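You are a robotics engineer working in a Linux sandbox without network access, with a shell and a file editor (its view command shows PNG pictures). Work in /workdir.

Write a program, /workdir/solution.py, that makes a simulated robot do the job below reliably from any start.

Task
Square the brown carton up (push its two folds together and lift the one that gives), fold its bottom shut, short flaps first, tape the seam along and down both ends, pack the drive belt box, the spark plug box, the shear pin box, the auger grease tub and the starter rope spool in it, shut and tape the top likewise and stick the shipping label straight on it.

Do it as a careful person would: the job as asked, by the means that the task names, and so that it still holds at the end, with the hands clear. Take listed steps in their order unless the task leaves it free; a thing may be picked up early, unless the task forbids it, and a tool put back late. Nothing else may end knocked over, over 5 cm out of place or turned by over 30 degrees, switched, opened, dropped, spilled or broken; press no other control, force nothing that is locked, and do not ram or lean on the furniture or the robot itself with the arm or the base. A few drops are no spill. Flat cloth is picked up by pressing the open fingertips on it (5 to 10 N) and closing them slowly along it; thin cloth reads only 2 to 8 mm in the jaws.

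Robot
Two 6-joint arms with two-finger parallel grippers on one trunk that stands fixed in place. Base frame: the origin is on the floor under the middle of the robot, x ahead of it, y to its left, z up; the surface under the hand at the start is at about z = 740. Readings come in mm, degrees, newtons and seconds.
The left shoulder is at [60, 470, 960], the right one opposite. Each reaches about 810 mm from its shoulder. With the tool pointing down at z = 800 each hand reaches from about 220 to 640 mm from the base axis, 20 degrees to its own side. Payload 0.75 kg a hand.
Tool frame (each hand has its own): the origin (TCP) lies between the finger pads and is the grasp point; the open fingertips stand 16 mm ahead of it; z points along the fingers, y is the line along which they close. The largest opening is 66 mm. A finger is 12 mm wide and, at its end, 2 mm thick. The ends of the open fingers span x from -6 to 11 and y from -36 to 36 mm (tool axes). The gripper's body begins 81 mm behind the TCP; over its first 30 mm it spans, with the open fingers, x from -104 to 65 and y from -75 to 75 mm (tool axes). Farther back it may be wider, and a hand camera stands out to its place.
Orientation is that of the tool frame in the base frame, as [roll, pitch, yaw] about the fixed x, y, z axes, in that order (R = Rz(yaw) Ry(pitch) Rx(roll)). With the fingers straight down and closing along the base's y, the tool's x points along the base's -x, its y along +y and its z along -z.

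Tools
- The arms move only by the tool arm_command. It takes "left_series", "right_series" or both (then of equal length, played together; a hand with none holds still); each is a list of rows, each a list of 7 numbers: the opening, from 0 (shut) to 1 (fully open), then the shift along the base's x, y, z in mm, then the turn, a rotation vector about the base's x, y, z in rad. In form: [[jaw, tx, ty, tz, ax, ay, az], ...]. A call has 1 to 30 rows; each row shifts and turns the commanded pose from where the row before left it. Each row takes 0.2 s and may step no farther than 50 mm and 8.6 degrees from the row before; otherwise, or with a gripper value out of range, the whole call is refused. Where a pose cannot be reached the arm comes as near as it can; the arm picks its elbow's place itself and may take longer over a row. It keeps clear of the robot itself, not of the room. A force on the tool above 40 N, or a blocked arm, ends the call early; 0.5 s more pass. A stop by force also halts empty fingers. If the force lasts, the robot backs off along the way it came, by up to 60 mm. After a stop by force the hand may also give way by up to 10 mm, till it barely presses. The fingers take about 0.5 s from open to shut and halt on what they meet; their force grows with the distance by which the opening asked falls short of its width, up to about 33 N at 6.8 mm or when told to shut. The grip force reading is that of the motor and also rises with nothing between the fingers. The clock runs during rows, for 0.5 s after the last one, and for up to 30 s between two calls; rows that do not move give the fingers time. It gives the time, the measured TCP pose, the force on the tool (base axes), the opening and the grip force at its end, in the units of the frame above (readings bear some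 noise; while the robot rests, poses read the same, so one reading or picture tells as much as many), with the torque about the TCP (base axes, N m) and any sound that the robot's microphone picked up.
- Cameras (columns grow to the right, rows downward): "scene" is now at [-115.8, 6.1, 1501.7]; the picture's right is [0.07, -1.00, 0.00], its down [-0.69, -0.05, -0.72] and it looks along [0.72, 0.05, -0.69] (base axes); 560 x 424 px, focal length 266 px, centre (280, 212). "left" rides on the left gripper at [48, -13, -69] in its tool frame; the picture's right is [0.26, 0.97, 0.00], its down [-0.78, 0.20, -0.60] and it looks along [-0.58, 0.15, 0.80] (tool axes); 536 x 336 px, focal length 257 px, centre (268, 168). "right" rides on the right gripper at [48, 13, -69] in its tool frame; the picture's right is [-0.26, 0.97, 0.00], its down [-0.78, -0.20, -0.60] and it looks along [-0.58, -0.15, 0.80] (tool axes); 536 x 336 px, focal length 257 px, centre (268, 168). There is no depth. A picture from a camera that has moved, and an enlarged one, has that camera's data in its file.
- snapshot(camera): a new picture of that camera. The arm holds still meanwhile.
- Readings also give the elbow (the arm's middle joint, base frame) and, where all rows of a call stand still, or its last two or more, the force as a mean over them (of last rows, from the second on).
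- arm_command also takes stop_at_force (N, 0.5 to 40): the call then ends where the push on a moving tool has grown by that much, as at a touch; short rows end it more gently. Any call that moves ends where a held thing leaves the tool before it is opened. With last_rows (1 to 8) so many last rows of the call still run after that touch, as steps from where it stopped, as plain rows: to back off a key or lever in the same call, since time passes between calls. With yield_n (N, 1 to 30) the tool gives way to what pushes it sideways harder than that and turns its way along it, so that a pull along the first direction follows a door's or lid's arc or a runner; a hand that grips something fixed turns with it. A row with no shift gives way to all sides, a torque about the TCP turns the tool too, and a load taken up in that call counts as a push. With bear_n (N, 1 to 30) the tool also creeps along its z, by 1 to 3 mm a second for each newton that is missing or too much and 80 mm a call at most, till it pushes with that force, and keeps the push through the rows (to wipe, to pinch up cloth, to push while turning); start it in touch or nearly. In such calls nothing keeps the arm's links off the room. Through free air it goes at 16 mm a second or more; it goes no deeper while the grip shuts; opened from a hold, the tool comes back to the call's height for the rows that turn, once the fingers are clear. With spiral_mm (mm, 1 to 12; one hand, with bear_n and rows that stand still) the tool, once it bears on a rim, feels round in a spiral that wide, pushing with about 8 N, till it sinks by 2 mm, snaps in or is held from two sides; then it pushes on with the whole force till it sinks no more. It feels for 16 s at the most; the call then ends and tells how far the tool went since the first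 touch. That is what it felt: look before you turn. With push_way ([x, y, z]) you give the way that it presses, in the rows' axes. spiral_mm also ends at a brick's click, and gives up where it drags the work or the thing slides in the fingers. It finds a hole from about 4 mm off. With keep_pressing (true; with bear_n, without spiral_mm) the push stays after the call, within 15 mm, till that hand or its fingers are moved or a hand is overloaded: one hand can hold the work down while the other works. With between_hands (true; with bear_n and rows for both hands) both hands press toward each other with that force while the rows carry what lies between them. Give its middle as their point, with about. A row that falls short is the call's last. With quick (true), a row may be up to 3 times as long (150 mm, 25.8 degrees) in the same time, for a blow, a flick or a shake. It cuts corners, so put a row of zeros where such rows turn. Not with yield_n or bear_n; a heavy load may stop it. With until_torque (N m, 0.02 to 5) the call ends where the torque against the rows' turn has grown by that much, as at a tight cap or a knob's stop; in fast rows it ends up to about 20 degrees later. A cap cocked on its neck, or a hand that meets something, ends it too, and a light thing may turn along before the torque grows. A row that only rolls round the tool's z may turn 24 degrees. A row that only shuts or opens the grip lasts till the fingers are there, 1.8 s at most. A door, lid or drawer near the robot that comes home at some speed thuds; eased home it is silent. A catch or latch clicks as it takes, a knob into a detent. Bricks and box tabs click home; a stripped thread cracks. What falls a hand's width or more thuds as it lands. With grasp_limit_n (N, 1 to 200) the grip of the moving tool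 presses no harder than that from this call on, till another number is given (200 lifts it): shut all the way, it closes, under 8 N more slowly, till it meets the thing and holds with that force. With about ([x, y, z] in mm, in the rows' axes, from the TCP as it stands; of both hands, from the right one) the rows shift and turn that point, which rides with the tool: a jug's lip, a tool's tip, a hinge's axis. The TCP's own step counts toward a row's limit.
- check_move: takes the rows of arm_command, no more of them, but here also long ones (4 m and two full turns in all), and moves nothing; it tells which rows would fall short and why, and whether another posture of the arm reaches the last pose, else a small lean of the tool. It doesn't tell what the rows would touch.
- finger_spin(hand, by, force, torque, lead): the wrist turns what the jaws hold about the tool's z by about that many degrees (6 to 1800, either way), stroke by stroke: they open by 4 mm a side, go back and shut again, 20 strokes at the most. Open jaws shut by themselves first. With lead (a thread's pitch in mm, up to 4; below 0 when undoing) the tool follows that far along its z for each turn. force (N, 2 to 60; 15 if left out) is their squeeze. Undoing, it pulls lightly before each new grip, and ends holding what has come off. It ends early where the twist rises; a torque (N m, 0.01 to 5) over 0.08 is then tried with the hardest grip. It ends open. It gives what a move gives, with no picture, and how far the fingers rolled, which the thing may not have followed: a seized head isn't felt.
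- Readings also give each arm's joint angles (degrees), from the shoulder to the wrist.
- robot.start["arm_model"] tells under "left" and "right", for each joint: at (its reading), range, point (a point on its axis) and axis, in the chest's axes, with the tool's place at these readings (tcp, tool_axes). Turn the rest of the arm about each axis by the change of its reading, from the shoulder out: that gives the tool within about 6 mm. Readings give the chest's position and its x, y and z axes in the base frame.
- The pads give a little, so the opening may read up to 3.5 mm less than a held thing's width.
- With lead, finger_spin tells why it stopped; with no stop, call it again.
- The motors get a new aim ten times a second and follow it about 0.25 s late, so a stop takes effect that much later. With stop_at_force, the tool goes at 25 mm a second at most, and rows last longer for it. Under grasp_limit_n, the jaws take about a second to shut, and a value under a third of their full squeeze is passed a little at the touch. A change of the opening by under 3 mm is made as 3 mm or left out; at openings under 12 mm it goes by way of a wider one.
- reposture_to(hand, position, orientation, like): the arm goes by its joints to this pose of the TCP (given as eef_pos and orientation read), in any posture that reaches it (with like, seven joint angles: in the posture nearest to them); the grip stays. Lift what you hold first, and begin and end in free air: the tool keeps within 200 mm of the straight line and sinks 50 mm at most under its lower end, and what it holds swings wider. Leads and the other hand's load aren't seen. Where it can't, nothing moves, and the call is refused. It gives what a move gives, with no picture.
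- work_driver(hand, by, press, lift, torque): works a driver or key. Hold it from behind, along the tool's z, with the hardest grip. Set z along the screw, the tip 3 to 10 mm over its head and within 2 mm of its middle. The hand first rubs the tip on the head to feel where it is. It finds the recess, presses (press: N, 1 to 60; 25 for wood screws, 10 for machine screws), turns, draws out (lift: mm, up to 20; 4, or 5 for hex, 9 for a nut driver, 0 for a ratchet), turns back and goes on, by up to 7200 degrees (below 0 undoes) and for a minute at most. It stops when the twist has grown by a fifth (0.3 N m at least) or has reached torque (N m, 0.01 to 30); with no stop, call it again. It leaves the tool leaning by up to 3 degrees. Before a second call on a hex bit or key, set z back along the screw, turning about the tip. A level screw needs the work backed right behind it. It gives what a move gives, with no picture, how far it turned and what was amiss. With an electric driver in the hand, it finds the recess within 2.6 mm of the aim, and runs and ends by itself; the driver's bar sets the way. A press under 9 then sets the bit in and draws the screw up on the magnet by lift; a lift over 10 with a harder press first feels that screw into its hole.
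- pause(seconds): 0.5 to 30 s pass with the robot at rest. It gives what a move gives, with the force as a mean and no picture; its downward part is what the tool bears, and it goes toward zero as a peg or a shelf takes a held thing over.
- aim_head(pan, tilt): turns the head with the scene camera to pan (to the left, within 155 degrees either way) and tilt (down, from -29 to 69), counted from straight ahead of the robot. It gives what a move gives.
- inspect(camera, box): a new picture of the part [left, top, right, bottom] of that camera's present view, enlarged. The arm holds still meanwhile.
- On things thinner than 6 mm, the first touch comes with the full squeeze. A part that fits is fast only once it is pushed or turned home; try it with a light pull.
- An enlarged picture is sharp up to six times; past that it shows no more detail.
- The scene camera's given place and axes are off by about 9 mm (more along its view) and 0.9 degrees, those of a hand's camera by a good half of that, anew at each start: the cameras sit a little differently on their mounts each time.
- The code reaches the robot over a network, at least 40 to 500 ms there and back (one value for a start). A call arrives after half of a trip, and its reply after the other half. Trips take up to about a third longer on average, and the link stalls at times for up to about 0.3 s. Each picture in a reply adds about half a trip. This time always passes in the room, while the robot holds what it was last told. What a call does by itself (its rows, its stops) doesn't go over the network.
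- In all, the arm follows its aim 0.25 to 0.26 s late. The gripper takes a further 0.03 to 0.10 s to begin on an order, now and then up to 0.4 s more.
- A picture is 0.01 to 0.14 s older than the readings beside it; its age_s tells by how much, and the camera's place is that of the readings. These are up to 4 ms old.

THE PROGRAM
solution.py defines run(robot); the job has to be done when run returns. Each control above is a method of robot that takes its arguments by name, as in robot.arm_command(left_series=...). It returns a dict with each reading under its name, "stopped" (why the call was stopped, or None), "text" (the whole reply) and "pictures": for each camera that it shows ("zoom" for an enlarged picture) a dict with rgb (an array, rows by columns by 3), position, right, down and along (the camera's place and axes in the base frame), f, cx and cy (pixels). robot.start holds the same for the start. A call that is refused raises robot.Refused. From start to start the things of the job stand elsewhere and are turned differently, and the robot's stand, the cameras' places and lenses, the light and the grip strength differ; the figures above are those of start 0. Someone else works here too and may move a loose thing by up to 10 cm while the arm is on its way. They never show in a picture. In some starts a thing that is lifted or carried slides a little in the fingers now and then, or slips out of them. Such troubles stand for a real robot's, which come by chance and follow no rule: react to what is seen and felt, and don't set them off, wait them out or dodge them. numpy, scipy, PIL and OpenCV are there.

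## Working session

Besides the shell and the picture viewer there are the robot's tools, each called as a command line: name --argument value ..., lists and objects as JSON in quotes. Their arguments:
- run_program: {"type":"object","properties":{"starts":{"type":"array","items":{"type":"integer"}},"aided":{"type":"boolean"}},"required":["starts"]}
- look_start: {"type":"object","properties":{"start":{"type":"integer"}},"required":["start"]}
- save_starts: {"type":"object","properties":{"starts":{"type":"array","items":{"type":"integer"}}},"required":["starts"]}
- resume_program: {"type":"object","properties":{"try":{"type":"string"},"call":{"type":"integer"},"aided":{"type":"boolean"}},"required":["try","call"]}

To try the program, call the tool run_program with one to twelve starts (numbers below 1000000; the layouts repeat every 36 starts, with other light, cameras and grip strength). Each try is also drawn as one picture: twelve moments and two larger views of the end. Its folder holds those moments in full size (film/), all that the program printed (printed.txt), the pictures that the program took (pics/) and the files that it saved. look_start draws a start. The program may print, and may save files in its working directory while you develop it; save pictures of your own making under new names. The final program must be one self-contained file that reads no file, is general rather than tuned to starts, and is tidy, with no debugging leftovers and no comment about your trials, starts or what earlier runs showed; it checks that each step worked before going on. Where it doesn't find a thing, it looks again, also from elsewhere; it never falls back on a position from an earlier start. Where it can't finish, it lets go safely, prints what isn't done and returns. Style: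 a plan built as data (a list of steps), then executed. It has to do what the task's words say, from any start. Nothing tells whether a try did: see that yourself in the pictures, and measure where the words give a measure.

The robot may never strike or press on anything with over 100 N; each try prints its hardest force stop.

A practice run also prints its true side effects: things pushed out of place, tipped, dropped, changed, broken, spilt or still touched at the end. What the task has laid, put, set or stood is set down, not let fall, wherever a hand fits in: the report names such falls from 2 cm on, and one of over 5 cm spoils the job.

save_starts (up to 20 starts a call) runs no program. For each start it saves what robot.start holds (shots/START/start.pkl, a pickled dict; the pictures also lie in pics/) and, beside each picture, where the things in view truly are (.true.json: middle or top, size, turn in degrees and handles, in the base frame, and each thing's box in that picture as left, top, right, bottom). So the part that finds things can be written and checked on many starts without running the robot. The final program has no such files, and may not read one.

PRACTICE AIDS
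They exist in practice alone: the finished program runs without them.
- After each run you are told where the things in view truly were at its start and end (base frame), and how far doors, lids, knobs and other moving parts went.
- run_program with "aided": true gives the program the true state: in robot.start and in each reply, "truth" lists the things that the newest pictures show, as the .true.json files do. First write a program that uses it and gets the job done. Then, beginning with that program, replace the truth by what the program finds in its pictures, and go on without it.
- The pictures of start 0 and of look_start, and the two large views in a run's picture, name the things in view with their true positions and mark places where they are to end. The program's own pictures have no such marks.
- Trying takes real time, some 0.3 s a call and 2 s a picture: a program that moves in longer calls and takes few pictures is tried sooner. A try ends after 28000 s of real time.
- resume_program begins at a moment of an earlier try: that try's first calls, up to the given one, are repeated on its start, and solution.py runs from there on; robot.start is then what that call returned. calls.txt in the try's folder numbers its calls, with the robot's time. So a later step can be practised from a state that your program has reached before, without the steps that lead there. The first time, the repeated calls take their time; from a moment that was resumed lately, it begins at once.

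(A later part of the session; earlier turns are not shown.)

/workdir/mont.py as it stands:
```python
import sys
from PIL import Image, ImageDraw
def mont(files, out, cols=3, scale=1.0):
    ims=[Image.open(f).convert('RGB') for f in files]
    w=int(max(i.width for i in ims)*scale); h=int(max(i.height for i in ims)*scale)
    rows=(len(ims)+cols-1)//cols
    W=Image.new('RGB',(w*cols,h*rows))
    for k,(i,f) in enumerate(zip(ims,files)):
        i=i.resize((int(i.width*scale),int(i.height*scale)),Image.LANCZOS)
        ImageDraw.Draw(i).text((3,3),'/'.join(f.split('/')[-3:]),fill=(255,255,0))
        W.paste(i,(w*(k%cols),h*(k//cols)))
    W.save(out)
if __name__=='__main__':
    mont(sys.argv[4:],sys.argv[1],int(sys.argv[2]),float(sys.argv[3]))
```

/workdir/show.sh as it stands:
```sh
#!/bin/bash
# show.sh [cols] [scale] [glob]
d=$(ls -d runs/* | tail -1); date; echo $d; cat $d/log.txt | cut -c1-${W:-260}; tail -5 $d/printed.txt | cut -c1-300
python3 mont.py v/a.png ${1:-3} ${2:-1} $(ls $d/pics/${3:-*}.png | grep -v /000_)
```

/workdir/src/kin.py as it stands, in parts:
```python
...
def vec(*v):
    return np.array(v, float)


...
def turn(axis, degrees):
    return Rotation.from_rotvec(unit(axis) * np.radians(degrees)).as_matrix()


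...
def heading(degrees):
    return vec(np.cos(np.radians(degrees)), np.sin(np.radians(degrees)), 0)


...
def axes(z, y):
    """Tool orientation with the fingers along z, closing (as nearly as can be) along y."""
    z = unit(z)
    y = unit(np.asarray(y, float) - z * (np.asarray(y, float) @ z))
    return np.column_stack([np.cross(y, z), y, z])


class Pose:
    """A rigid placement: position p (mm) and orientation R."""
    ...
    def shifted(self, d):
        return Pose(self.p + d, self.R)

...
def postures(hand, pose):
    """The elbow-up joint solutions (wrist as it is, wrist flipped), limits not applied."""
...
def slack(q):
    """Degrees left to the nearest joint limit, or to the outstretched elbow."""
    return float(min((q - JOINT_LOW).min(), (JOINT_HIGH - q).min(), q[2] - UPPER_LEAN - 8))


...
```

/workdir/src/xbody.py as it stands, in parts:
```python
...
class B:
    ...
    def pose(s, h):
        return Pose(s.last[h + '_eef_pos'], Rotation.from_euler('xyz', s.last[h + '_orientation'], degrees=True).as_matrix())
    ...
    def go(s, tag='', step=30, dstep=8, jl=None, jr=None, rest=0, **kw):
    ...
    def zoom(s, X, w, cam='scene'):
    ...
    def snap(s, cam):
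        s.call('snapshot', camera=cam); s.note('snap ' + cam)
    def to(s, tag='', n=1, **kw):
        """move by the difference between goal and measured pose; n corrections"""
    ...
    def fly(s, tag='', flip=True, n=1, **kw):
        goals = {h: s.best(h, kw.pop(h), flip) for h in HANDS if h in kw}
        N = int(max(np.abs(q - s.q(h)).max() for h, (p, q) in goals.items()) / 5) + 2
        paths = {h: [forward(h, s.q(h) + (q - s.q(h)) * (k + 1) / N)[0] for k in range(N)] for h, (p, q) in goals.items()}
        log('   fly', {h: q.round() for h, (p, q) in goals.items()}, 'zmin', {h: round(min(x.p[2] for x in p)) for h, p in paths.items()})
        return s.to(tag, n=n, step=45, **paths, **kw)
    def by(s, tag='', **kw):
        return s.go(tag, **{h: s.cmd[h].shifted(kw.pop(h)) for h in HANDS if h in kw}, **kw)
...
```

run_program --starts '[21]' --aided true

```text
start 21: the program ran to its end; ended at 28 s after 22 calls; force stops 0; side effects: spares back is still touched; picture: runs/015_start21/film.png
truly, at the start (base frame, mm): brown carton middle [404.0, -7.0, 742.0], turned -90.0 degrees; drive belt box middle [486.0, 378.0, 753.0], turned -20.0 degrees; brown carton inside top [359.0, -7.0, 818.0], turned -90.0 degrees; spark plug box middle [555.0, 232.0, 752.0], turned 143.0 degrees; shear pin box middle [352.0, 229.0, 754.0], turned -177.0 degrees; auger grease tub middle [466.0, 240.0, 758.0], turned -174.0 degrees; starter rope spool middle [222.0, 149.0, 755.0], turned 144.0 degrees; shipping label middle [565.0, -312.0, 815.0], turned -91.0 degrees; brown carton back wall middle [404.0, -156.0, 751.0], turned to 178.0 degrees (shut 90.0, open 0.0); brown carton back bottom flap middle [315.0, -157.0, 751.0], turned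 to 0.0 degrees (shut 90.0, open 0.0); brown carton back top flap middle [493.0, -156.0, 751.0], turned to 0.0 degrees (shut 90.0, open 0.0); brown carton left wall middle [404.0, 29.0, 748.0], turned to 2.0 degrees (shut 90.0, open 0.0); brown carton front bottom flap middle [315.0, -7.0, 742.0], turned to 0.0 degrees (shut 90.0, open 0.0); brown carton front top flap middle [493.0, -6.0, 742.0], turned to 0.0 degrees (shut 90.0, open 0.0); brown carton left bottom flap middle [319.0, 28.0, 748.0], turned to 0.0 degrees (shut 90.0, open 0.0); brown carton left top flap middle [489.0, 29.0, 748.0], turned to 0.0 degrees (shut 90.0, open 0.0)
truly, at the end (base frame, mm): brown carton middle [410.0, -14.0, 742.0], turned -89.0 degrees; drive belt box middle [486.0, 378.0, 753.0], turned -20.0 degrees; brown carton inside top [365.0, -15.0, 818.0], turned -89.0 degrees; spark plug box middle [555.0, 232.0, 752.0], turned 143.0 degrees; shear pin box middle [352.0, 229.0, 754.0], turned -177.0 degrees; auger grease tub middle [466.0, 240.0, 758.0], turned -174.0 degrees; starter rope spool middle [222.0, 149.0, 755.0], turned 144.0 degrees; shipping label middle [565.0, -312.0, 815.0], turned -91.0 degrees; brown carton left wall middle [409.0, 21.0, 748.0], turned to 2.0 degrees (shut 90.0, open 0.0); brown carton front bottom flap middle [321.0, -16.0, 742.0], turned to 0.1 degrees (shut 90.0, open 0.0); brown carton back bottom flap middle [332.0, -166.0, 775.0], turned to -38.7 degrees (shut 90.0, open 0.0); brown carton front top flap middle [499.0, -13.0, 742.0], turned to 0.1 degrees (shut 90.0, open 0.0); brown carton left bottom flap middle [324.0, 19.0, 748.0], turned to 0.0 degrees (shut 90.0, open 0.0); brown carton back wall middle [412.0, -164.0, 751.0],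 turned to 178.0 degrees (shut 90.0, open 0.0); brown carton left top flap middle [494.0, 22.0, 748.0], turned to 0.0 degrees (shut 90.0, open 0.0); brown carton right bottom flap middle [328.0, -201.0, 744.0], turned to -0.0 degrees (shut 90.0, open 0.0)
truly, parts that move: brown carton back wall turns from 90 (shut) to 0 (open) degrees: 178 at the start, 178 to 178 on the way, 178 at the end; brown carton back bottom flap turns from 90 (shut) to 0 (open) degrees: 0 at the start, -79.4 to 0.4 on the way, -38.7 at the end; brown carton back top flap turns from 90 (shut) to 0 (open) degrees: 0 at the start, 0 to 0 on the way, 0 at the end; brown carton left wall turns from 90 (shut) to 0 (open) degrees: 2 at the start, 2 to 2 on the way, 2 at the end; brown carton front bottom flap turns from 90 (shut) to 0 (open) degrees: 0 at the start, 0 to 0.1 on the way, 0.1 at the end; brown carton front top flap turns from 90 (shut) to 0 (open) degrees: 0 at the start, 0 to 0.1 on the way, 0.1 at the end; brown carton left bottom flap turns from 90 (shut) to 0 (open) degrees: 0 at the start, 0 to 0 on the way, 0 at the end; brown carton left top flap turns from 90 (shut) to 0 (open) degrees: 0 at the start, 0 to 0 on the way, 0 at the end
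```

```bash
cd /workdir; ./show.sh 3 0.8
```

```text
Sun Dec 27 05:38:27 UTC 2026
runs/015_start21
#0 t=0.0 start || LW=2.0 carton[404, -7, 742]y-90t0
   fly {'left': array([50., 51., 65., 29., 43., 33.]), 'right': array([ 55.,  13., 128., -26.,  32., -13.])} zmin {'left': 804, 'right': 815}
#1 t=3.3 above | l p[401.6 -41.9 802.2] e[-2.4  6.9 -1.5] 0.9d F[-3.9  5.   2. ] w0.0 | r p[ 296.  -215.5  815.1] e[-1.  -3.5  0. ] 2.2d F[ 2.9  3.6 -1.8] w66.1 || LW=2.0 carton[404, -7, 742]y-90t0
#2 t=4.7 down | l p[401.9 -44.  775.4] e[-2.1  4.8  1.7] 0.4d F[-3.3  4.1  1.6] w0.0 | r p[ 298.4 -210.7  795.8] e[ 1.4  1.3 10.7] 1.1d F[1.9 0.8 2.4] w66.1 || LW=2.0 carton[404, -7, 742]y-90t0
#3 t=5.8 down | l p[403.4 -46.9 774.7] e[-0.6  1.9 11. ] 0.9d F[-5.   8.5 10.8] w0.0 | r p[ 298.4 -211.2  780.7] e[ 1.4  0.8 10.6] 1.1d F[1.  0.7 2.7] w66.1 || LW=2.0 carton[405, -10, 742]y-90t0
#4 t=6.7 down | l p[405.7 -50.2 774.7] e[ 1.7 -1.4 19. ] 1.6d F[-6.4 10.  16.5] w0.0 | r p[ 298.2 -211.5  770.5] e[ 1.2  0.5 10.4] 1.1d F[0.1 1.2 2.2] w66.1 || LW=2.0 carton[407, -13, 742]y-90t0
#5 t=6.7 snap right || LW=2.0 carton[407, -13, 742]y-90t0
#6 t=8.6 in | r p[ 314.  -214.8  766.2] e[-3.  -2.8  6.1] 1.3d F[-2.  -3.4  1.6] w66.1 || LW=2.0 carton[408, -14, 742]y-90t0
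#7 t=8.6 snap right || LW=2.0 carton[408, -14, 742]y-90t0
#8 t=10.1 in | r p[ 320.9 -215.3  765.8] e[-6.1 -3.3  5.7] 1.7d F[-6.7 -5.4  1.6] w66.1 || LW=2.0 carton[409, -14, 742]y-89t0
#9 t=10.1 snap right || LW=2.0 carton[409, -14, 742]y-89t0
#10 t=11.7 up | r p[ 320.  -218.9  767.7] e[-7.  -6.9 -4.4] 2.7d F[-0.2 -0.7 -4.5] w66.1 || LW=2.0 carton[409, -14, 742]y-89t0
#11 t=13.1 arc | r p[ 320.1 -219.5  776.7] e[-9.5 -7.5 -8.6] 3.2d F[-2.9 -0.4 -6.9] w66.1 || BBF=-5.5 LW=2.0 carton[409, -14, 742]y-89t0
#12 t=14.4 arc | r p[ 322.  -219.5  787.8] e[-12.6  -7.5 -10.3] 3.9d F[-5.4 -0.3 -8.6] w66.1 || BBF=-13.8 LW=2.0 carton[409, -14, 742]y-89t0
#13 t=15.8 arc | r p[ 325.4 -219.3  798.3] e[-16.3  -7.3 -11.8] 4.3d F[-9.7 -0.3 -5.8] w66.1 || BBF=-22.6 LW=2.0 carton[409, -14, 742]y-89t0
#14 t=15.8 snap right || BBF=-22.7 LW=2.0 carton[409, -14, 742]y-89t0
#15 t=17.4 arc | r p[ 330.4 -218.5  808.5] e[-20.3  -6.5 -12.4] 5.0d F[-17.4  -4.8  -0.8] w66.1 || BBF=-31.4 LW=2.0 carton[409, -14, 742]y-89t0
#16 t=18.8 arc | r p[ 347.1 -215.9  820.5] e[-14.5  -3.9  -9.8] 3.8d F[-8.9 -1.1 -0.4] w66.1 || BBF=-50.0 LW=2.0 carton[410, -14, 742]y-89t0
#17 t=20.1 arc | r p[ 363.6 -215.5  830.6] e[-10.4  -3.5  -7.3] 3.2d F[-4.9 -0.8 -6.5] w66.1 || BBF=-64.9 LW=2.0 carton[410, -14, 742]y-89t0
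#18 t=21.5 arc | r p[ 378.6 -215.4  840.6] e[-8.9 -3.4 -2.9] 2.6d F[-8.  -3.2 -4.8] w66.1 || BBF=-79.0 LW=2.0 carton[410, -14, 742]y-89t0
#19 t=21.5 snap right || BBF=-79.4 LW=2.0 carton[410, -14, 742]y-89t0
#20 t=23.5 away | r p[ 349.7 -214.2  861.1] e[ 2.2 -2.2 -2.4] 2.3d F[ 3.7  4.4 -0.7] w66.1 || BBF=-38.7 LW=2.0 carton[410, -14, 742]y-89t0
#21 t=27.2 wait || BBF=-38.7 LW=2.0 carton[410, -14, 742]y-89t0
#22 t=27.2 zoom || BBF=-38.7 LW=2.0 carton[410, -14, 742]y-89t0
```

View /workdir/v/a.png

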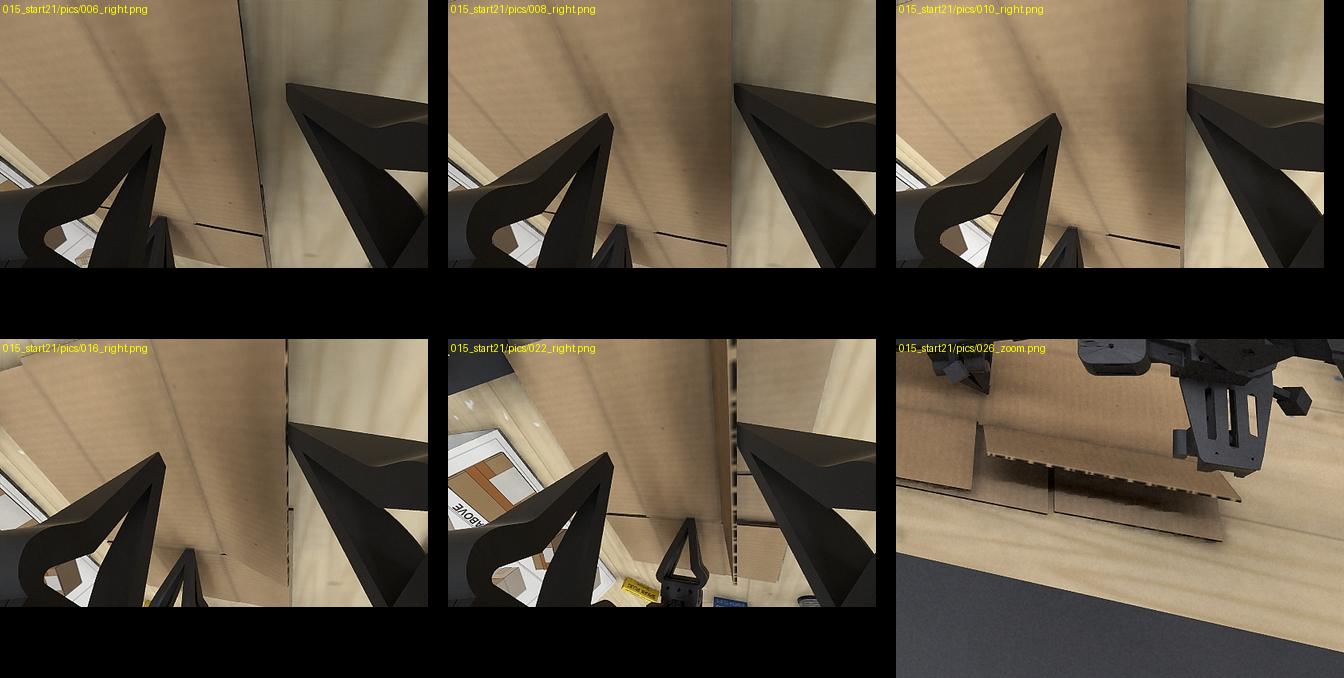

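```bash
cd /workdir; python3 - <<'E'
import json,glob
for s in range(36):
    for f in glob.glob(f'shots/{s}/pics/*.true.json'):
        g=[t for t in json.load(open(f))['things'] if 'gun' in t['name']]
        if g and s<12: print(s,g[0]); break
E
ls runs/003_start0/pics runs/004_start0/pics runs/005_start0/pics | tr '\n' ' ' | sed 's/[0-9a-z_]*\.json//g'; ls v
```

```text
4 {'name': 'red tape gun', 'centre': [374.0, -477.0, 769.0], 'size': [307.0, 125.0, 58.0], 'yaw': 1.0, 'tilt': 0, 'foot_top_z': [740.0, 798.0], 'handles': [[281.0, -496.0, 769.0]], 'box': [401, 202, 448, 278]}
runs/003_start0/pics:  000_left.png  000_right.png  000_scene.png  002_scene.png  003_zoom.png  004_zoom.png  005_zoom.png  006_zoom.png  007_zoom.png  008_zoom.png  runs/004_start0/pics:  000_left.png  000_right.png  000_scene.png  024_scene.png  025_zoom.png  027_scene.png  028_zoom.png  032_right.png  034_right.png  038_right.png  042_right.png  runs/005_start0/pics:  000_left.png  000_right.png  000_scene.png  004_right.png  005_zoom.png  009_right.png  010_zoom.png  014_right.png  015_zoom.png  019_right.png  020_zoom.png  023_right.png  024_zoom.png  029_right.png  030_zoom.png a.png
```

```bash
cd /workdir; cat > src/e4.py <<'E'
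def run(robot):
    b = B(robot)
    g = b.T['red tape gun']; c = vec(*g['centre']); h = vec(*g['handles'][0]); f = heading(g['yaw']); l = np.cross(Z, f)
    G = lambda a, s, z: vec(c[0], c[1], z) + a * f + s * l
    Rd = axes(-Z, Y)
    b.fly('over', right=Pose(G(-20, 0, 920), Rd), left=Pose([380, 250, 1000], Rd), flip=False)
    b.snap('right')
    b.to('over2', right=Pose(G(60, 0, 850), Rd))
    b.snap('right')
    b.zoom(G(120, 0, 780), 80, 'right')
    b.to('over3', right=Pose(G(-70, -10, 850), Rd))
    b.snap('right')
    b.fly('side', right=Pose(G(40, 100, 830), axes(-Z, -X)), flip=False)
    b.snap('right')
    b.zoom(G(100, 0, 780), 100, 'right')
    b.to('up', right=Pose(G(40, 0, 950), Rd))
    b.fly('side2', right=Pose(G(40, -110, 830), axes(-Z, X)), flip=False)
    b.snap('right')
    b.zoom(G(100, 0, 780), 100, 'right')
    b.zoom(G(0, 0, 780), 60)
E
cat src/kin.py src/xbody.py src/e4.py > solution.py
```

```text
(no output)
```

run_program --starts '[4]' --aided true

```text
start 4: the program ran to its end; ended at 22 s after 24 calls; force stops 0; side effects: none; picture: runs/016_start4/film.png
truly, at the start (base frame, mm): drive belt box middle [598.0, 80.0, 753.0], turned 106.0 degrees; brown carton inside top [260.0, -76.0, 818.0], turned -90.0 degrees; spark plug box middle [296.0, 106.0, 752.0], turned 86.0 degrees; shear pin box middle [365.0, 388.0, 754.0], turned 153.0 degrees; auger grease tub middle [277.0, 198.0, 758.0], turned -98.0 degrees; starter rope spool middle [487.0, 181.0, 755.0], turned -157.0 degrees; shipping label middle [609.0, -373.0, 815.0], turned -105.0 degrees; brown carton left wall middle [304.0, -41.0, 748.0], turned to 2.0 degrees (shut 90.0, open 0.0); brown carton front top flap middle [393.0, -76.0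, 742.0], turned to 0.0 degrees (shut 90.0, open 0.0); brown carton left top flap middle [389.0, -41.0, 748.0], turned to 0.0 degrees (shut 90.0, open 0.0); brown carton back wall middle [305.0, -226.0, 751.0], turned to 178.0 degrees (shut 90.0, open 0.0); brown carton back top flap middle [394.0, -226.0, 751.0], turned to 0.0 degrees (shut 90.0, open 0.0); brown carton left bottom flap middle [219.0, -41.0, 748.0], turned to 0.0 degrees (shut 90.0, open 0.0); brown carton back bottom flap middle [216.0, -226.0, 751.0], turned to 0.0 degrees (shut 90.0, open 0.0); red tape gun middle [374.0, -477.0, 769.0], turned 1.0 degrees
truly, at the end (base frame, mm): drive belt box middle [598.0, 80.0, 753.0], turned 106.0 degrees; brown carton inside top [260.0, -76.0, 818.0], turned -90.0 degrees; spark plug box middle [296.0, 106.0, 752.0], turned 86.0 degrees; shear pin box middle [365.0, 388.0, 754.0], turned 153.0 degrees; auger grease tub middle [277.0, 198.0, 758.0], turned -98.0 degrees; starter rope spool middle [487.0, 181.0, 755.0], turned -157.0 degrees; shipping label middle [609.0, -373.0, 815.0], turned -105.0 degrees; red tape gun middle [374.0, -477.0, 769.0], turned 1.0 degrees; label feeder middle [634.0, -380.0, 777.0], turned -105.0 degrees; brown carton back top flap middle [394.0, -226.0, 751.0], turned to 0.0 degrees (shut 90.0, open 0.0); brown carton back wall middle [305.0, -226.0, 751.0], turned to 178.0 degrees (shut 90.0, open 0.0); brown carton left top flap middle [389.0, -41.0, 748.0], turned to 0.0 degrees (shut 90.0, open 0.0); brown carton left wall middle [304.0, -41.0, 748.0], turned to 2.0 degrees (shut 90.0, open 0.0); brown carton front top flap middle [393.0, -76.0, 742.0], turned to 0.0 degrees (shut 90.0, open 0.0); brown carton back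 bottom flap middle [216.0, -226.0, 751.0], turned to 0.0 degrees (shut 90.0, open 0.0); brown carton left bottom flap middle [219.0, -41.0, 748.0], turned to 0.0 degrees (shut 90.0, open 0.0)
truly, parts that move: brown carton left wall turns from 90 (shut) to 0 (open) degrees: 2 at the start, 2 to 2 on the way, 2 at the end; brown carton front top flap turns from 90 (shut) to 0 (open) degrees: 0 at the start, 0 to 0 on the way, 0 at the end; brown carton left top flap turns from 90 (shut) to 0 (open) degrees: 0 at the start, 0 to 0 on the way, 0 at the end; brown carton back wall turns from 90 (shut) to 0 (open) degrees: 178 at the start, 178 to 178 on the way, 178 at the end; brown carton back top flap turns from 90 (shut) to 0 (open) degrees: 0 at the start, 0 to 0 on the way, 0 at the end; brown carton left bottom flap turns from 90 (shut) to 0 (open) degrees: 0 at the start, 0 to 0 on the way, 0 at the end; brown carton back bottom flap turns from 90 (shut) to 0 (open) degrees: 0 at the start, 0 to 0 on the way, 0 at the end; brown carton right top flap turns from 90 (shut) to 0 (open) degrees: -0 at the start, -0 to -0 on the way, -0 at the end
```

```bash
cd /workdir; ./show.sh 3 1 > /tmp/o; cut -c1-150 /tmp/o | grep -v -e fix -e snap -e zoom; python3 mont.py v/a.png 3 1 $(ls runs/016*/pics/*.png | grep -v /000_)
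```

```text
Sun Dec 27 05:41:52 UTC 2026
runs/016_start4
#0 t=0.0 start || LW=2.0 gun[374, -477, 769]y1t0
   fly {'left': array([35.,  6., 93., -0., 80., 35.]), 'right': array([ -1.,  -5., 124.,   0.,  61.,  -1.])} zmin {'left': 986, 'right': 920}
#1 t=3.0 over | l p[380.7 248.3 996. ] e[ 0.7 -1.7 -4. ] 1.2d F[ 6.2 -4.1  2. ] w66.0 | r p[ 354.6 -473.9  921.6] e[0.6 3.4 1.6] 1.3d F[ 5.6  0.1 -1. 
#4 t=5.3 over2 | r p[ 427.7 -478.7  854.3] e[-6.3  0.9  5.5] 1.3d F[-4.7  0.  -0.1] w66.0 || LW=2.0 gun[374, -477, 769]y1t0
#9 t=8.0 over3 | r p[ 307.8 -485.5  847.4] e[-0.9  3.2  3.2] 1.4d F[ 5.   1.4 -1.7] w66.0 || LW=2.0 gun[374, -477, 769]y1t0
   fly {'right': array([ 15.,  16., 116.,   0.,  48., -75.])} zmin {'right': 830}
#12 t=12.6 side | r p[ 410.4 -380.2  833.1] e[-3.3 -1.1  6.2] 1.7d F[-5.1 -0.8  1.1] w66.0 || RW=2.0 gun[374, -477, 769]y1t0
#17 t=16.6 up | r p[ 414.8 -473.4  936. ] e[-4.3  2.  -7.6] 2.4d F[-0.2  0.4 -2.9] w66.0 || LW=2.0 RW=2.0 gun[374, -477, 769]y1t0
   fly {'right': array([-18.,  18., 113.,   0.,  49.,  72.])} zmin {'right': 830}
#19 t=21.1 side2 | r p[ 417.4 -583.8  844.6] e[-0.1  2.7  9.4] 1.2d F[ 1.1 -0.2  2.7] w66.0 || LW=2.0 RW=2.0 gun[374, -477, 769]y1t0
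```

View /workdir/v/a.png

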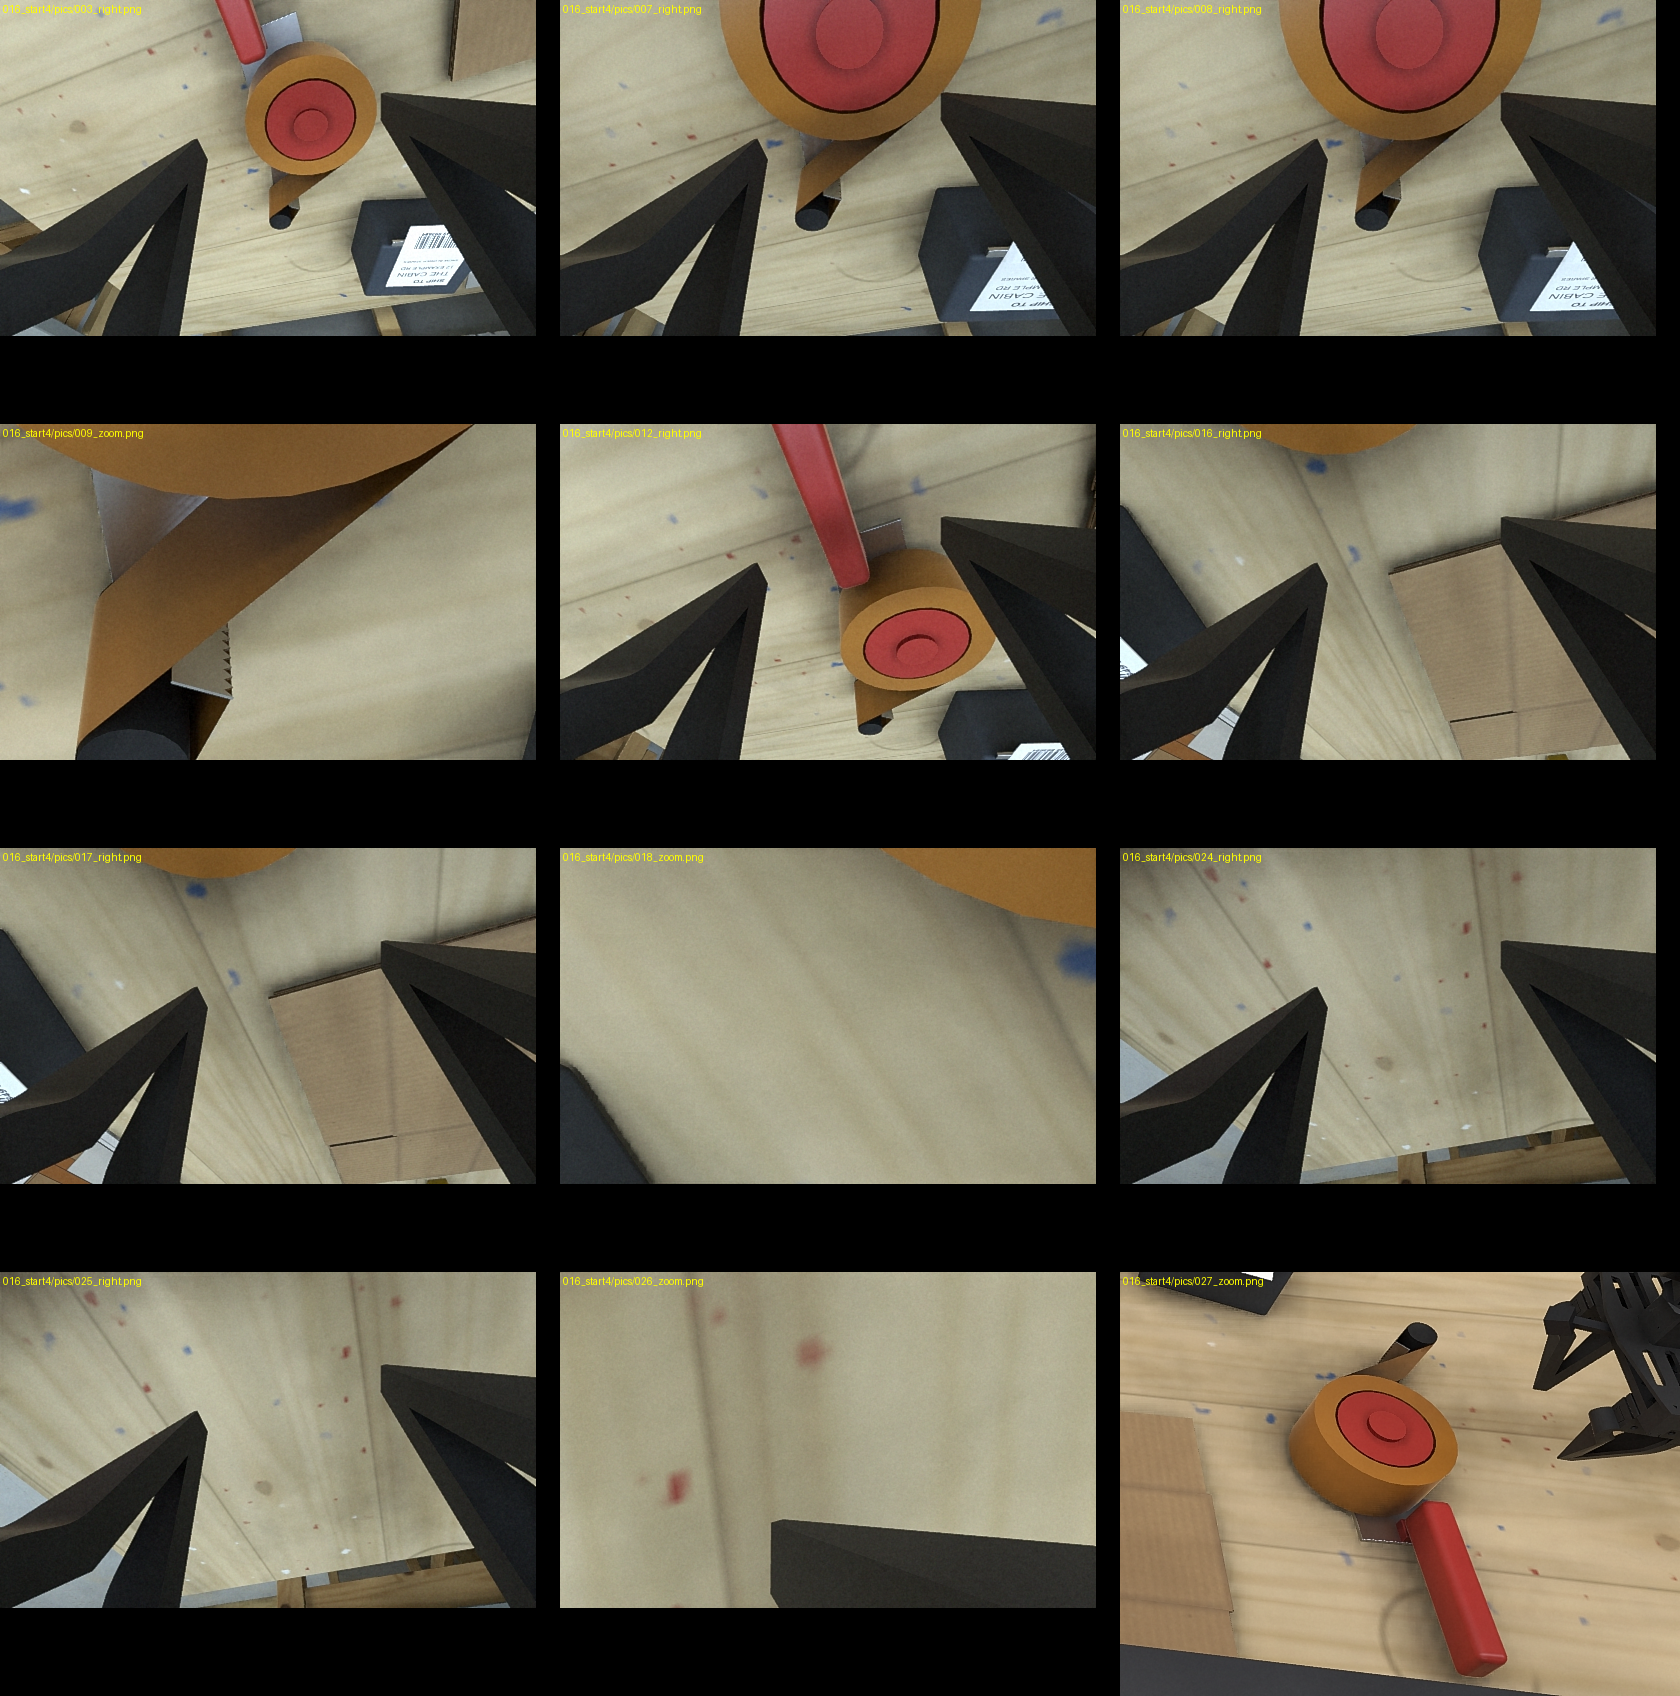

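```bash
cd /workdir; cat runs/016_start4/pics/027_zoom.json | head -c 900; cat > ortho.py <<'E'
import json,numpy as np,cv2
from PIL import Image
def load(f):
    j=json.load(open(f[:-4]+'.json')); p={k:np.array(v) if isinstance(v,list) else v for k,v in j.items()}
    p['rgb']=np.array(Image.open(f).convert('RGB')); return p
E
python3 -c "
import json;print(json.load(open('runs/016_start4/pics/003_right.json')))"
```

```text
{"position": [-124.3, 9.3, 1489.7], "right": [0.1122, -0.9937, 0.0], "down": [-0.7804, -0.0881, -0.6191], "along": [0.6151, 0.0695, -0.7853], "f": 1047.1, "cx": -395.6, "cy": 97.8, "age_s": 0.087}{'position': [305.7, -465.5, 989.3], 'right': [0.2509, 0.968, 0.0051], 'down': [0.7802, -0.2054, 0.5909], 'along': [0.573, -0.1443, -0.8067], 'f': 257.0, 'cx': 268.0, 'cy': 168.0, 'age_s': 0.1}
```

```bash
cd /workdir; cat >> ortho.py <<'E'
def proj(p,X):
    d=np.asarray(X,float)-p['position']; z=d@p['along']
    return np.stack([p['cx']+p['f']*(d@p['right'])/z,p['cy']+p['f']*(d@p['down'])/z],-1)
def ortho(p,c,z,xr,yr,k=2,yaw=0,grid=20):
    """rows: forward decreasing, cols: left decreasing"""
    a=np.arange(xr[1],xr[0],-1/k); s=np.arange(yr[1],yr[0],-1/k)
    A,S=np.meshgrid(a,s,indexing='ij'); cy,sy=np.cos(np.radians(yaw)),np.sin(np.radians(yaw))
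    X=np.stack([c[0]+A*cy-S*sy,c[1]+A*sy+S*cy,A*0+z],-1)
    uv=proj(p,X).astype(np.float32)
    im=cv2.remap(p['rgb'],uv[...,0]-.5,uv[...,1]-.5,cv2.INTER_CUBIC)
    ov=im.copy()
    for v in range(-400,400,grid):
        r=int((xr[1]-v)*k); cv2.line(ov,(0,r),(9999,r),(255,255,255),1); cv2.putText(im,str(v),(0,r),0,.35,(0,0,255))
        q=int((yr[1]-v)*k); cv2.line(ov,(q,0),(q,9999),(255,255,255),1); cv2.putText(im,str(v),(q,10),0,.3,(0,0,255))
    return cv2.addWeighted(im,.75,ov,.25,0)
E
python3 - <<'E'
from ortho import *
p=load('runs/016_start4/pics/027_zoom.png'); q=load('runs/016_start4/pics/003_right.png')
ims=[ortho(p,(374,-477),z,(-170,170),(-90,90),2.2,1) for z in (797,742)]+[ortho(q,(374,-477),797,(-170,170),(-90,90),2.2,1)]
Image.fromarray(np.hstack(ims)).save('v/a.png')
E
```

```text
(no output)
```

View /workdir/v/a.png

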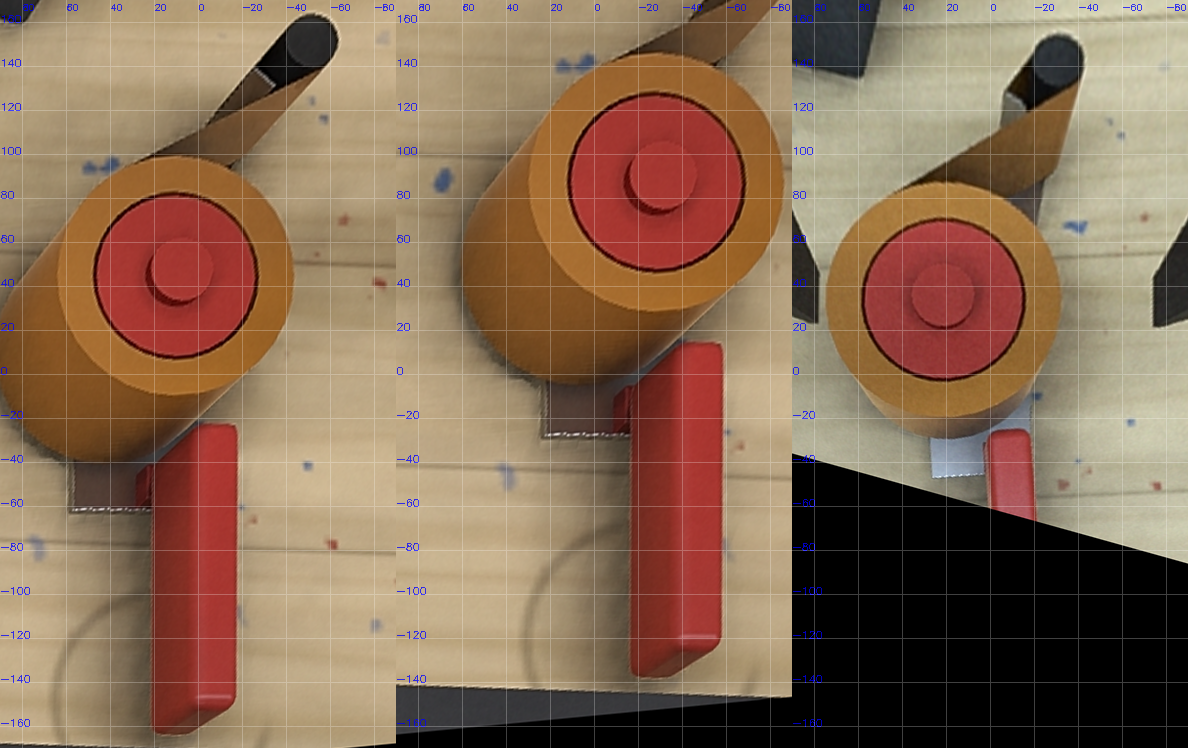

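```bash
cd /workdir; cat > /tmp/k.py <<'E'
import sys; sys.path.insert(0,'/workdir/src')
from kin import *
np.set_printoptions(precision=0,suppress=True,linewidth=200)
# gun frame: origin roller centre, x=a (to nose), y=s, z=up (lying)
def grip(psi,flip):
    R=axes(-Z*np.cos(np.radians(psi))+X*np.sin(np.radians(psi)), -Y if flip else Y)
    return Pose([-197,33,0],R)
def use(p,motion,phi):
    m=heading(motion); R=np.column_stack([-Z,-m,np.cross(-Z,-m)])
    return Pose(p,R@turn(Z,-phi))
for psi in (0,30):
 for flip in (0,1):
  for mot in (180,150):
   for (off,z,phi) in ((-122,865,0),(-110,929,0),(0,929,-25),(122,865,-45),(-122,790,0),(122,790,-45)):
    T=use(vec(400,30,z)+off*heading(mot),mot,phi)@grip(psi,flip)
    print(psi,flip,mot,off,z,phi,T.p,[(q,round(slack(q))) for q in postures('right',T)])
E
python3 /tmp/k.py | sed 's/array//g'
```

```text
0 0 180 -122 865 0 [ 555.   30. 1062.] [(([31., 55., 39., 93., 59., 85.]), 15), (([ 31.,  55.,  39., -87., -59., -95.]), 15)]
0 0 180 -110 929 0 [ 543.   30. 1126.] [(([32., 51., 35., 87., 58., 95.]), 16), (([ 32.,  51.,  35., -93., -58., -85.]), 16)]
0 0 180 0 929 -25 [ 347.   30. 1121.] [(([ 46.,  15.,  97., 111.,  48.,  35.]), 55), (([  46.,   15.,   97.,  -69.,  -48., -145.]), 30)]
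0 0 180 122 865 -45 [ 162.   30. 1028.] [(([ 71.,  10., 127., 155.,  49., -28.]), 20), (([ 71.,  10., 127., -25., -49., 152.]), 23)]
0 0 180 -122 790 0 [555.  30. 987.] [(([31., 59., 45., 99., 60., 73.]), 11), (([  31.,   59.,   45.,  -81.,  -60., -107.]), 11)]
0 0 180 122 790 -45 [162.  30. 953.] [(([ 71.,  23., 128., 159.,  62., -35.]), 16), (([ 71.,  23., 128., -21., -62., 145.]), 30)]
0 0 150 -122 865 0 [ 534.  -47. 1062.] [(([ 34.,  26.,  92., 134.,  38.,  40.]), 41), (([  34.,   26.,   92.,  -46.,  -38., -140.]), 35)]
0 0 150 -110 929 0 [ 524.  -41. 1126.] [(([ 35.,  20.,  88., 124.,  31.,  52.]), 50), (([  35.,   20.,   88.,  -56.,  -31., -128.]), 47)]
0 0 150 0 929 -25 [ 354.   57. 1121.] [(([  61.,   13.,  100., -177.,   23.,  -28.]), -2), (([ 61.,  13., 100.,   3., -23., 152.]), 23)]
0 0 150 122 865 -45 [ 194.  149. 1028.] [(([  86.,   29.,   95., -139.,   41.,  -78.]), 36), (([ 86.,  29.,  95.,  41., -41., 102.]), 41)]
0 0 150 -122 790 0 [534. -47. 987.] [(([ 34.,  34.,  95., 142.,  46.,  29.]), 33), (([  34.,   34.,   95.,  -38.,  -46., -151.]), 24)]
0 0 150 122 790 -45 [194. 149. 953.] [(([  86.,   38.,   96., -145.,   49.,  -69.]), 30), (([ 86.,  38.,  96.,  35., -49., 111.]), 32)]
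0 1 180 -122 865 0 [ 555.   30. 1062.] [(([ 31.,  55.,  39.,  93.,  59., -95.]), 15), (([ 31.,  55.,  39., -87., -59.,  85.]), 15)]
0 1 180 -110 929 0 [ 543.   30. 1126.] [(([ 32.,  51.,  35.,  87.,  58., -85.]), 16), (([ 32.,  51.,  35., -93., -58.,  95.]), 16)]
0 1 180 0 929 -25 [ 347.   30. 1121.] [(([  46.,   15.,   97.,  111.,   48., -145.]), 30), (([ 46.,  15.,  97., -69., -48.,  35.]), 55)]
0 1 180 122 865 -45 [ 162.   30. 1028.] [(([ 71.,  10., 127., 155.,  49., 152.]), 20), (([ 71.,  10., 127., -25., -49., -28.]), 51)]
0 1 180 -122 790 0 [555.  30. 987.] [(([  31.,   59.,   45.,   99.,   60., -107.]), 11), (([ 31.,  59.,  45., -81., -60.,  73.]), 11)]
0 1 180 122 790 -45 [162.  30. 953.] [(([ 71.,  23., 128., 159.,  62., 145.]), 16), (([ 71.,  23., 128., -21., -62., -35.]), 43)]
0 1 150 -122 865 0 [ 534.  -47. 1062.] [(([  34.,   26.,   92.,  134.,   38., -140.]), 35), (([ 34.,  26.,  92., -46., -38.,  40.]), 44)]
0 1 150 -110 929 0 [ 524.  -41. 1126.] [(([  35.,   20.,   88.,  124.,   31., -128.]), 47), (([ 35.,  20.,  88., -56., -31.,  52.]), 50)]
0 1 150 0 929 -25 [ 354.   57. 1121.] [(([  61.,   13.,  100., -177.,   23.,  152.]), -2), (([ 61.,  13., 100.,   3., -23., -28.]), 57)]
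0 1 150 122 865 -45 [ 194.  149. 1028.] [(([  86.,   29.,   95., -139.,   41.,  102.]), 36), (([ 86.,  29.,  95.,  41., -41., -78.]), 41)]
0 1 150 -122 790 0 [534. -47. 987.] [(([  34.,   34.,   95.,  142.,   46., -151.]), 24), (([ 34.,  34.,  95., -38., -46.,  29.]), 36)]
0 1 150 122 790 -45 [194. 149. 953.] [(([  86.,   38.,   96., -145.,   49.,  111.]), 30), (([ 86.,  38.,  96.,  35., -49., -69.]), 32)]
30 0 180 -122 865 0 [ 555.   30. 1062.] []
30 0 180 -110 929 0 [ 543.   30. 1126.] []
30 0 180 0 929 -25 [ 347.   30. 1121.] [(([ 53.,  10.,  86.,  44.,  30., 101.]), 60), (([  53.,   10.,   86., -136.,  -30.,  -79.]), 39)]
30 0 180 122 865 -45 [ 162.   30. 1028.] [(([  85.,    3.,  119., -123.,   19.,  -99.]), 52), (([ 85.,   3., 119.,  57., -19.,  81.]), 59)]
30 0 180 -122 790 0 [555.  30. 987.] []
30 0 180 122 790 -45 [162.  30. 953.] [(([  85.,   12.,  124., -146.,   29.,  -73.]), 29), (([ 85.,  12., 124.,  34., -29., 107.]), 54)]
30 0 150 -122 865 0 [ 534.  -47. 1062.] [(([ 35.,  24.,  75.,  45.,  31., 127.]), 46), (([  35.,   24.,   75., -135.,  -31.,  -53.]), 40)]
30 0 150 -110 929 0 [ 524.  -41. 1126.] [(([ 36.,  22.,  65.,  33.,  39., 141.]), 34), (([  36.,   22.,   65., -147.,  -39.,  -39.]), 28)]
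30 0 150 0 929 -25 [ 354.   57. 1121.] [(([  67.,   15.,   80.,  -39.,   30., -164.]), 11), (([ 67.,  15.,  80., 141., -30.,  16.]), 34)]
30 0 150 122 865 -45 [ 194.  149. 1028.] [(([  92.,   34.,   72.,  -75.,   51., -136.]), 36), (([ 92.,  34.,  72., 105., -51.,  44.]), 36)]
30 0 150 -122 790 0 [534. -47. 987.] [(([ 35.,  28.,  83.,  64.,  24., 105.]), 42), (([  35.,   28.,   83., -116.,  -24.,  -75.]), 42)]
30 0 150 122 790 -45 [194. 149. 953.] [(([  92.,   39.,   77.,  -84.,   49., -122.]), 31), (([ 92.,  39.,  77.,  96., -49.,  58.]), 31)]
30 1 180 -122 865 0 [ 555.   30. 1062.] []
30 1 180 -110 929 0 [ 543.   30. 1126.] []
30 1 180 0 929 -25 [ 347.   30. 1121.] [(([ 53.,  10.,  86.,  44.,  30., -79.]), 60), (([  53.,   10.,   86., -136.,  -30.,  101.]), 39)]
30 1 180 122 865 -45 [ 162.   30. 1028.] [(([  85.,    3.,  119., -123.,   19.,   81.]), 52), (([ 85.,   3., 119.,  57., -19., -99.]), 59)]
30 1 180 -122 790 0 [555.  30. 987.] []
30 1 180 122 790 -45 [162.  30. 953.] [(([  85.,   12.,  124., -146.,   29.,  107.]), 29), (([ 85.,  12., 124.,  34., -29., -73.]), 54)]
30 1 150 -122 865 0 [ 534.  -47. 1062.] [(([ 35.,  24.,  75.,  45.,  31., -53.]), 46), (([  35.,   24.,   75., -135.,  -31.,  127.]), 40)]
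30 1 150 -110 929 0 [ 524.  -41. 1126.] [(([ 36.,  22.,  65.,  33.,  39., -39.]), 46), (([  36.,   22.,   65., -147.,  -39.,  141.]), 28)]
30 1 150 0 929 -25 [ 354.   57. 1121.] [(([ 67.,  15.,  80., -39.,  30.,  16.]), 55), (([  67.,   15.,   80.,  141.,  -30., -164.]), 11)]
30 1 150 122 865 -45 [ 194.  149. 1028.] [(([ 92.,  34.,  72., -75.,  51.,  44.]), 36), (([  92.,   34.,   72.,  105.,  -51., -136.]), 36)]
30 1 150 -122 790 0 [534. -47. 987.] [(([ 35.,  28.,  83.,  64.,  24., -75.]), 42), (([  35.,   28.,   83., -116.,  -24.,  105.]), 42)]
30 1 150 122 790 -45 [194. 149. 953.] [(([ 92.,  39.,  77., -84.,  49.,  58.]), 31), (([  92.,   39.,   77.,   96.,  -49., -122.]), 31)]
```

```bash
cd /workdir; cat > src/gun.py <<'E'
GRIP = Pose([-197, 33, -2], axes(-Z, Y))
def gun_lying(g):
    R = turn(Z, g['yaw']); return Pose(vec(*g['centre']) + R @ vec(141.5, -50.5, 0), R)
def use(p, motion, phi):
    m = heading(motion); R = np.column_stack([-Z, -m, np.cross(-Z, -m)])
    return Pose(p, R @ turn(Z, -phi))
def take_gun(b):
    G = gun_lying(b.T['red tape gun']) @ GRIP
    b.fly('over gun', right=G.shifted(Z * 90), flip=False, jr=0.8)
    b.to('down', right=G.shifted(Z * 3), step=15)
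    b.go('grip', jr=0, rest=3)
    b.by('lift', right=Z * 130, step=20, rest=3)
    return G
E
cat > src/e5.py <<'E'
def run(robot):
    b = B(robot)
    b.fly('left', left=Pose([340, 10, 830], axes(-Z - 0.3 * Y, X)), flip=False, n=0)
    take_gun(b)
    b.zoom(vec(380, -477, 900), 70)
    b.to('up', right=b.pose('right').shifted(Z * 150 + X * 50), n=0)
    b.fly('upright', right=use([400, -130, 830], 180, -30) @ GRIP, flip=False)
    b.by('press', left=-Z * 72, step=15)
    b.snap('left')
    b.by('down', right=-Z * 50, step=10, rest=2)
    for i in range(4): b.by('down', right=-Z * 10, step=5, rest=2)
    b.snap('left')
    for i in range(4):
        b.by('roll', right=-X * 25, step=8, rest=2)
    b.snap('left')
    b.zoom(vec(350, -130, 780), 60)
E
cat src/kin.py src/xbody.py src/gun.py src/e5.py > solution.py
```

```text
(no output)
```

run_program --starts '[4]' --aided true

```text
start 4: the program ran to its end; ended at 39 s after 25 calls; force stops 0; side effects: spares left top is still touched; spares gun is still touched; picture: runs/017_start4/film.png
truly, at the start (base frame, mm): drive belt box middle [598.0, 80.0, 753.0], turned 106.0 degrees; brown carton inside top [260.0, -76.0, 818.0], turned -90.0 degrees; spark plug box middle [296.0, 106.0, 752.0], turned 86.0 degrees; shear pin box middle [365.0, 388.0, 754.0], turned 153.0 degrees; auger grease tub middle [277.0, 198.0, 758.0], turned -98.0 degrees; starter rope spool middle [487.0, 181.0, 755.0], turned -157.0 degrees; shipping label middle [609.0, -373.0, 815.0], turned -105.0 degrees; brown carton left wall middle [304.0, -41.0, 748.0], turned to 2.0 degrees (shut 90.0, open 0.0); brown carton front top flap middle [393.0, -76.0, 742.0], turned to 0.0 degrees (shut 90.0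, open 0.0); brown carton left top flap middle [389.0, -41.0, 748.0], turned to 0.0 degrees (shut 90.0, open 0.0); brown carton back wall middle [305.0, -226.0, 751.0], turned to 178.0 degrees (shut 90.0, open 0.0); brown carton back top flap middle [394.0, -226.0, 751.0], turned to 0.0 degrees (shut 90.0, open 0.0); brown carton left bottom flap middle [219.0, -41.0, 748.0], turned to 0.0 degrees (shut 90.0, open 0.0); brown carton back bottom flap middle [216.0, -226.0, 751.0], turned to 0.0 degrees (shut 90.0, open 0.0); red tape gun middle [374.0, -477.0, 769.0], turned 1.0 degrees
truly, at the end (base frame, mm): brown carton middle [304.0, -76.0, 742.0], turned -90.0 degrees; drive belt box middle [598.0, 80.0, 753.0], turned 106.0 degrees; brown carton inside top [260.0, -76.0, 818.0], turned -90.0 degrees; spark plug box middle [296.0, 106.0, 752.0], turned 86.0 degrees; shear pin box middle [365.0, 388.0, 754.0], turned 153.0 degrees; auger grease tub middle [277.0, 198.0, 758.0], turned -98.0 degrees; starter rope spool middle [487.0, 181.0, 755.0], turned -157.0 degrees; shipping label middle [609.0, -373.0, 815.0], turned -105.0 degrees; brown carton left wall middle [304.0, -41.0, 748.0], turned to 2.0 degrees (shut 90.0, open 0.0); brown carton left top flap middle [389.0, -41.0, 748.0], turned to 0.2 degrees (shut 90.0, open 0.0); red tape gun middle [301.0, -103.0, 892.0], turned 42.0 degrees; brown carton front top flap middle [393.0, -76.0, 742.0], turned to 0.1 degrees (shut 90.0, open 0.0); brown carton left bottom flap middle [219.0, -42.0, 748.0], turned to 0.0 degrees (shut 90.0, open 0.0); brown carton front bottom flap middle [215.0, -77.0, 742.0], turned to -0.0 degrees (shut 90.0, open 0.0); brown carton back bottom flap middle [216.0, -227.0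, 751.0], turned to 0.0 degrees (shut 90.0, open 0.0); brown carton back wall middle [305.0, -226.0, 751.0], turned to 178.0 degrees (shut 90.0, open 0.0)
truly, parts that move: brown carton left wall turns from 90 (shut) to 0 (open) degrees: 2 at the start, 2 to 2 on the way, 2 at the end; brown carton front top flap turns from 90 (shut) to 0 (open) degrees: 0 at the start, 0 to 0.1 on the way, 0.1 at the end; brown carton left top flap turns from 90 (shut) to 0 (open) degrees: 0 at the start, 0 to 0.4 on the way, 0.2 at the end; brown carton back wall turns from 90 (shut) to 0 (open) degrees: 178 at the start, 178 to 178 on the way, 178 at the end; brown carton back top flap turns from 90 (shut) to 0 (open) degrees: 0 at the start, 0 to 0 on the way, 0 at the end; brown carton left bottom flap turns from 90 (shut) to 0 (open) degrees: 0 at the start, 0 to 0 on the way, 0 at the end; brown carton back bottom flap turns from 90 (shut) to 0 (open) degrees: 0 at the start, 0 to 0 on the way, 0 at the end; brown carton front bottom flap turns from 90 (shut) to 0 (open) degrees: 0 at the start, 0 to 0 on the way, -0 at the end
```

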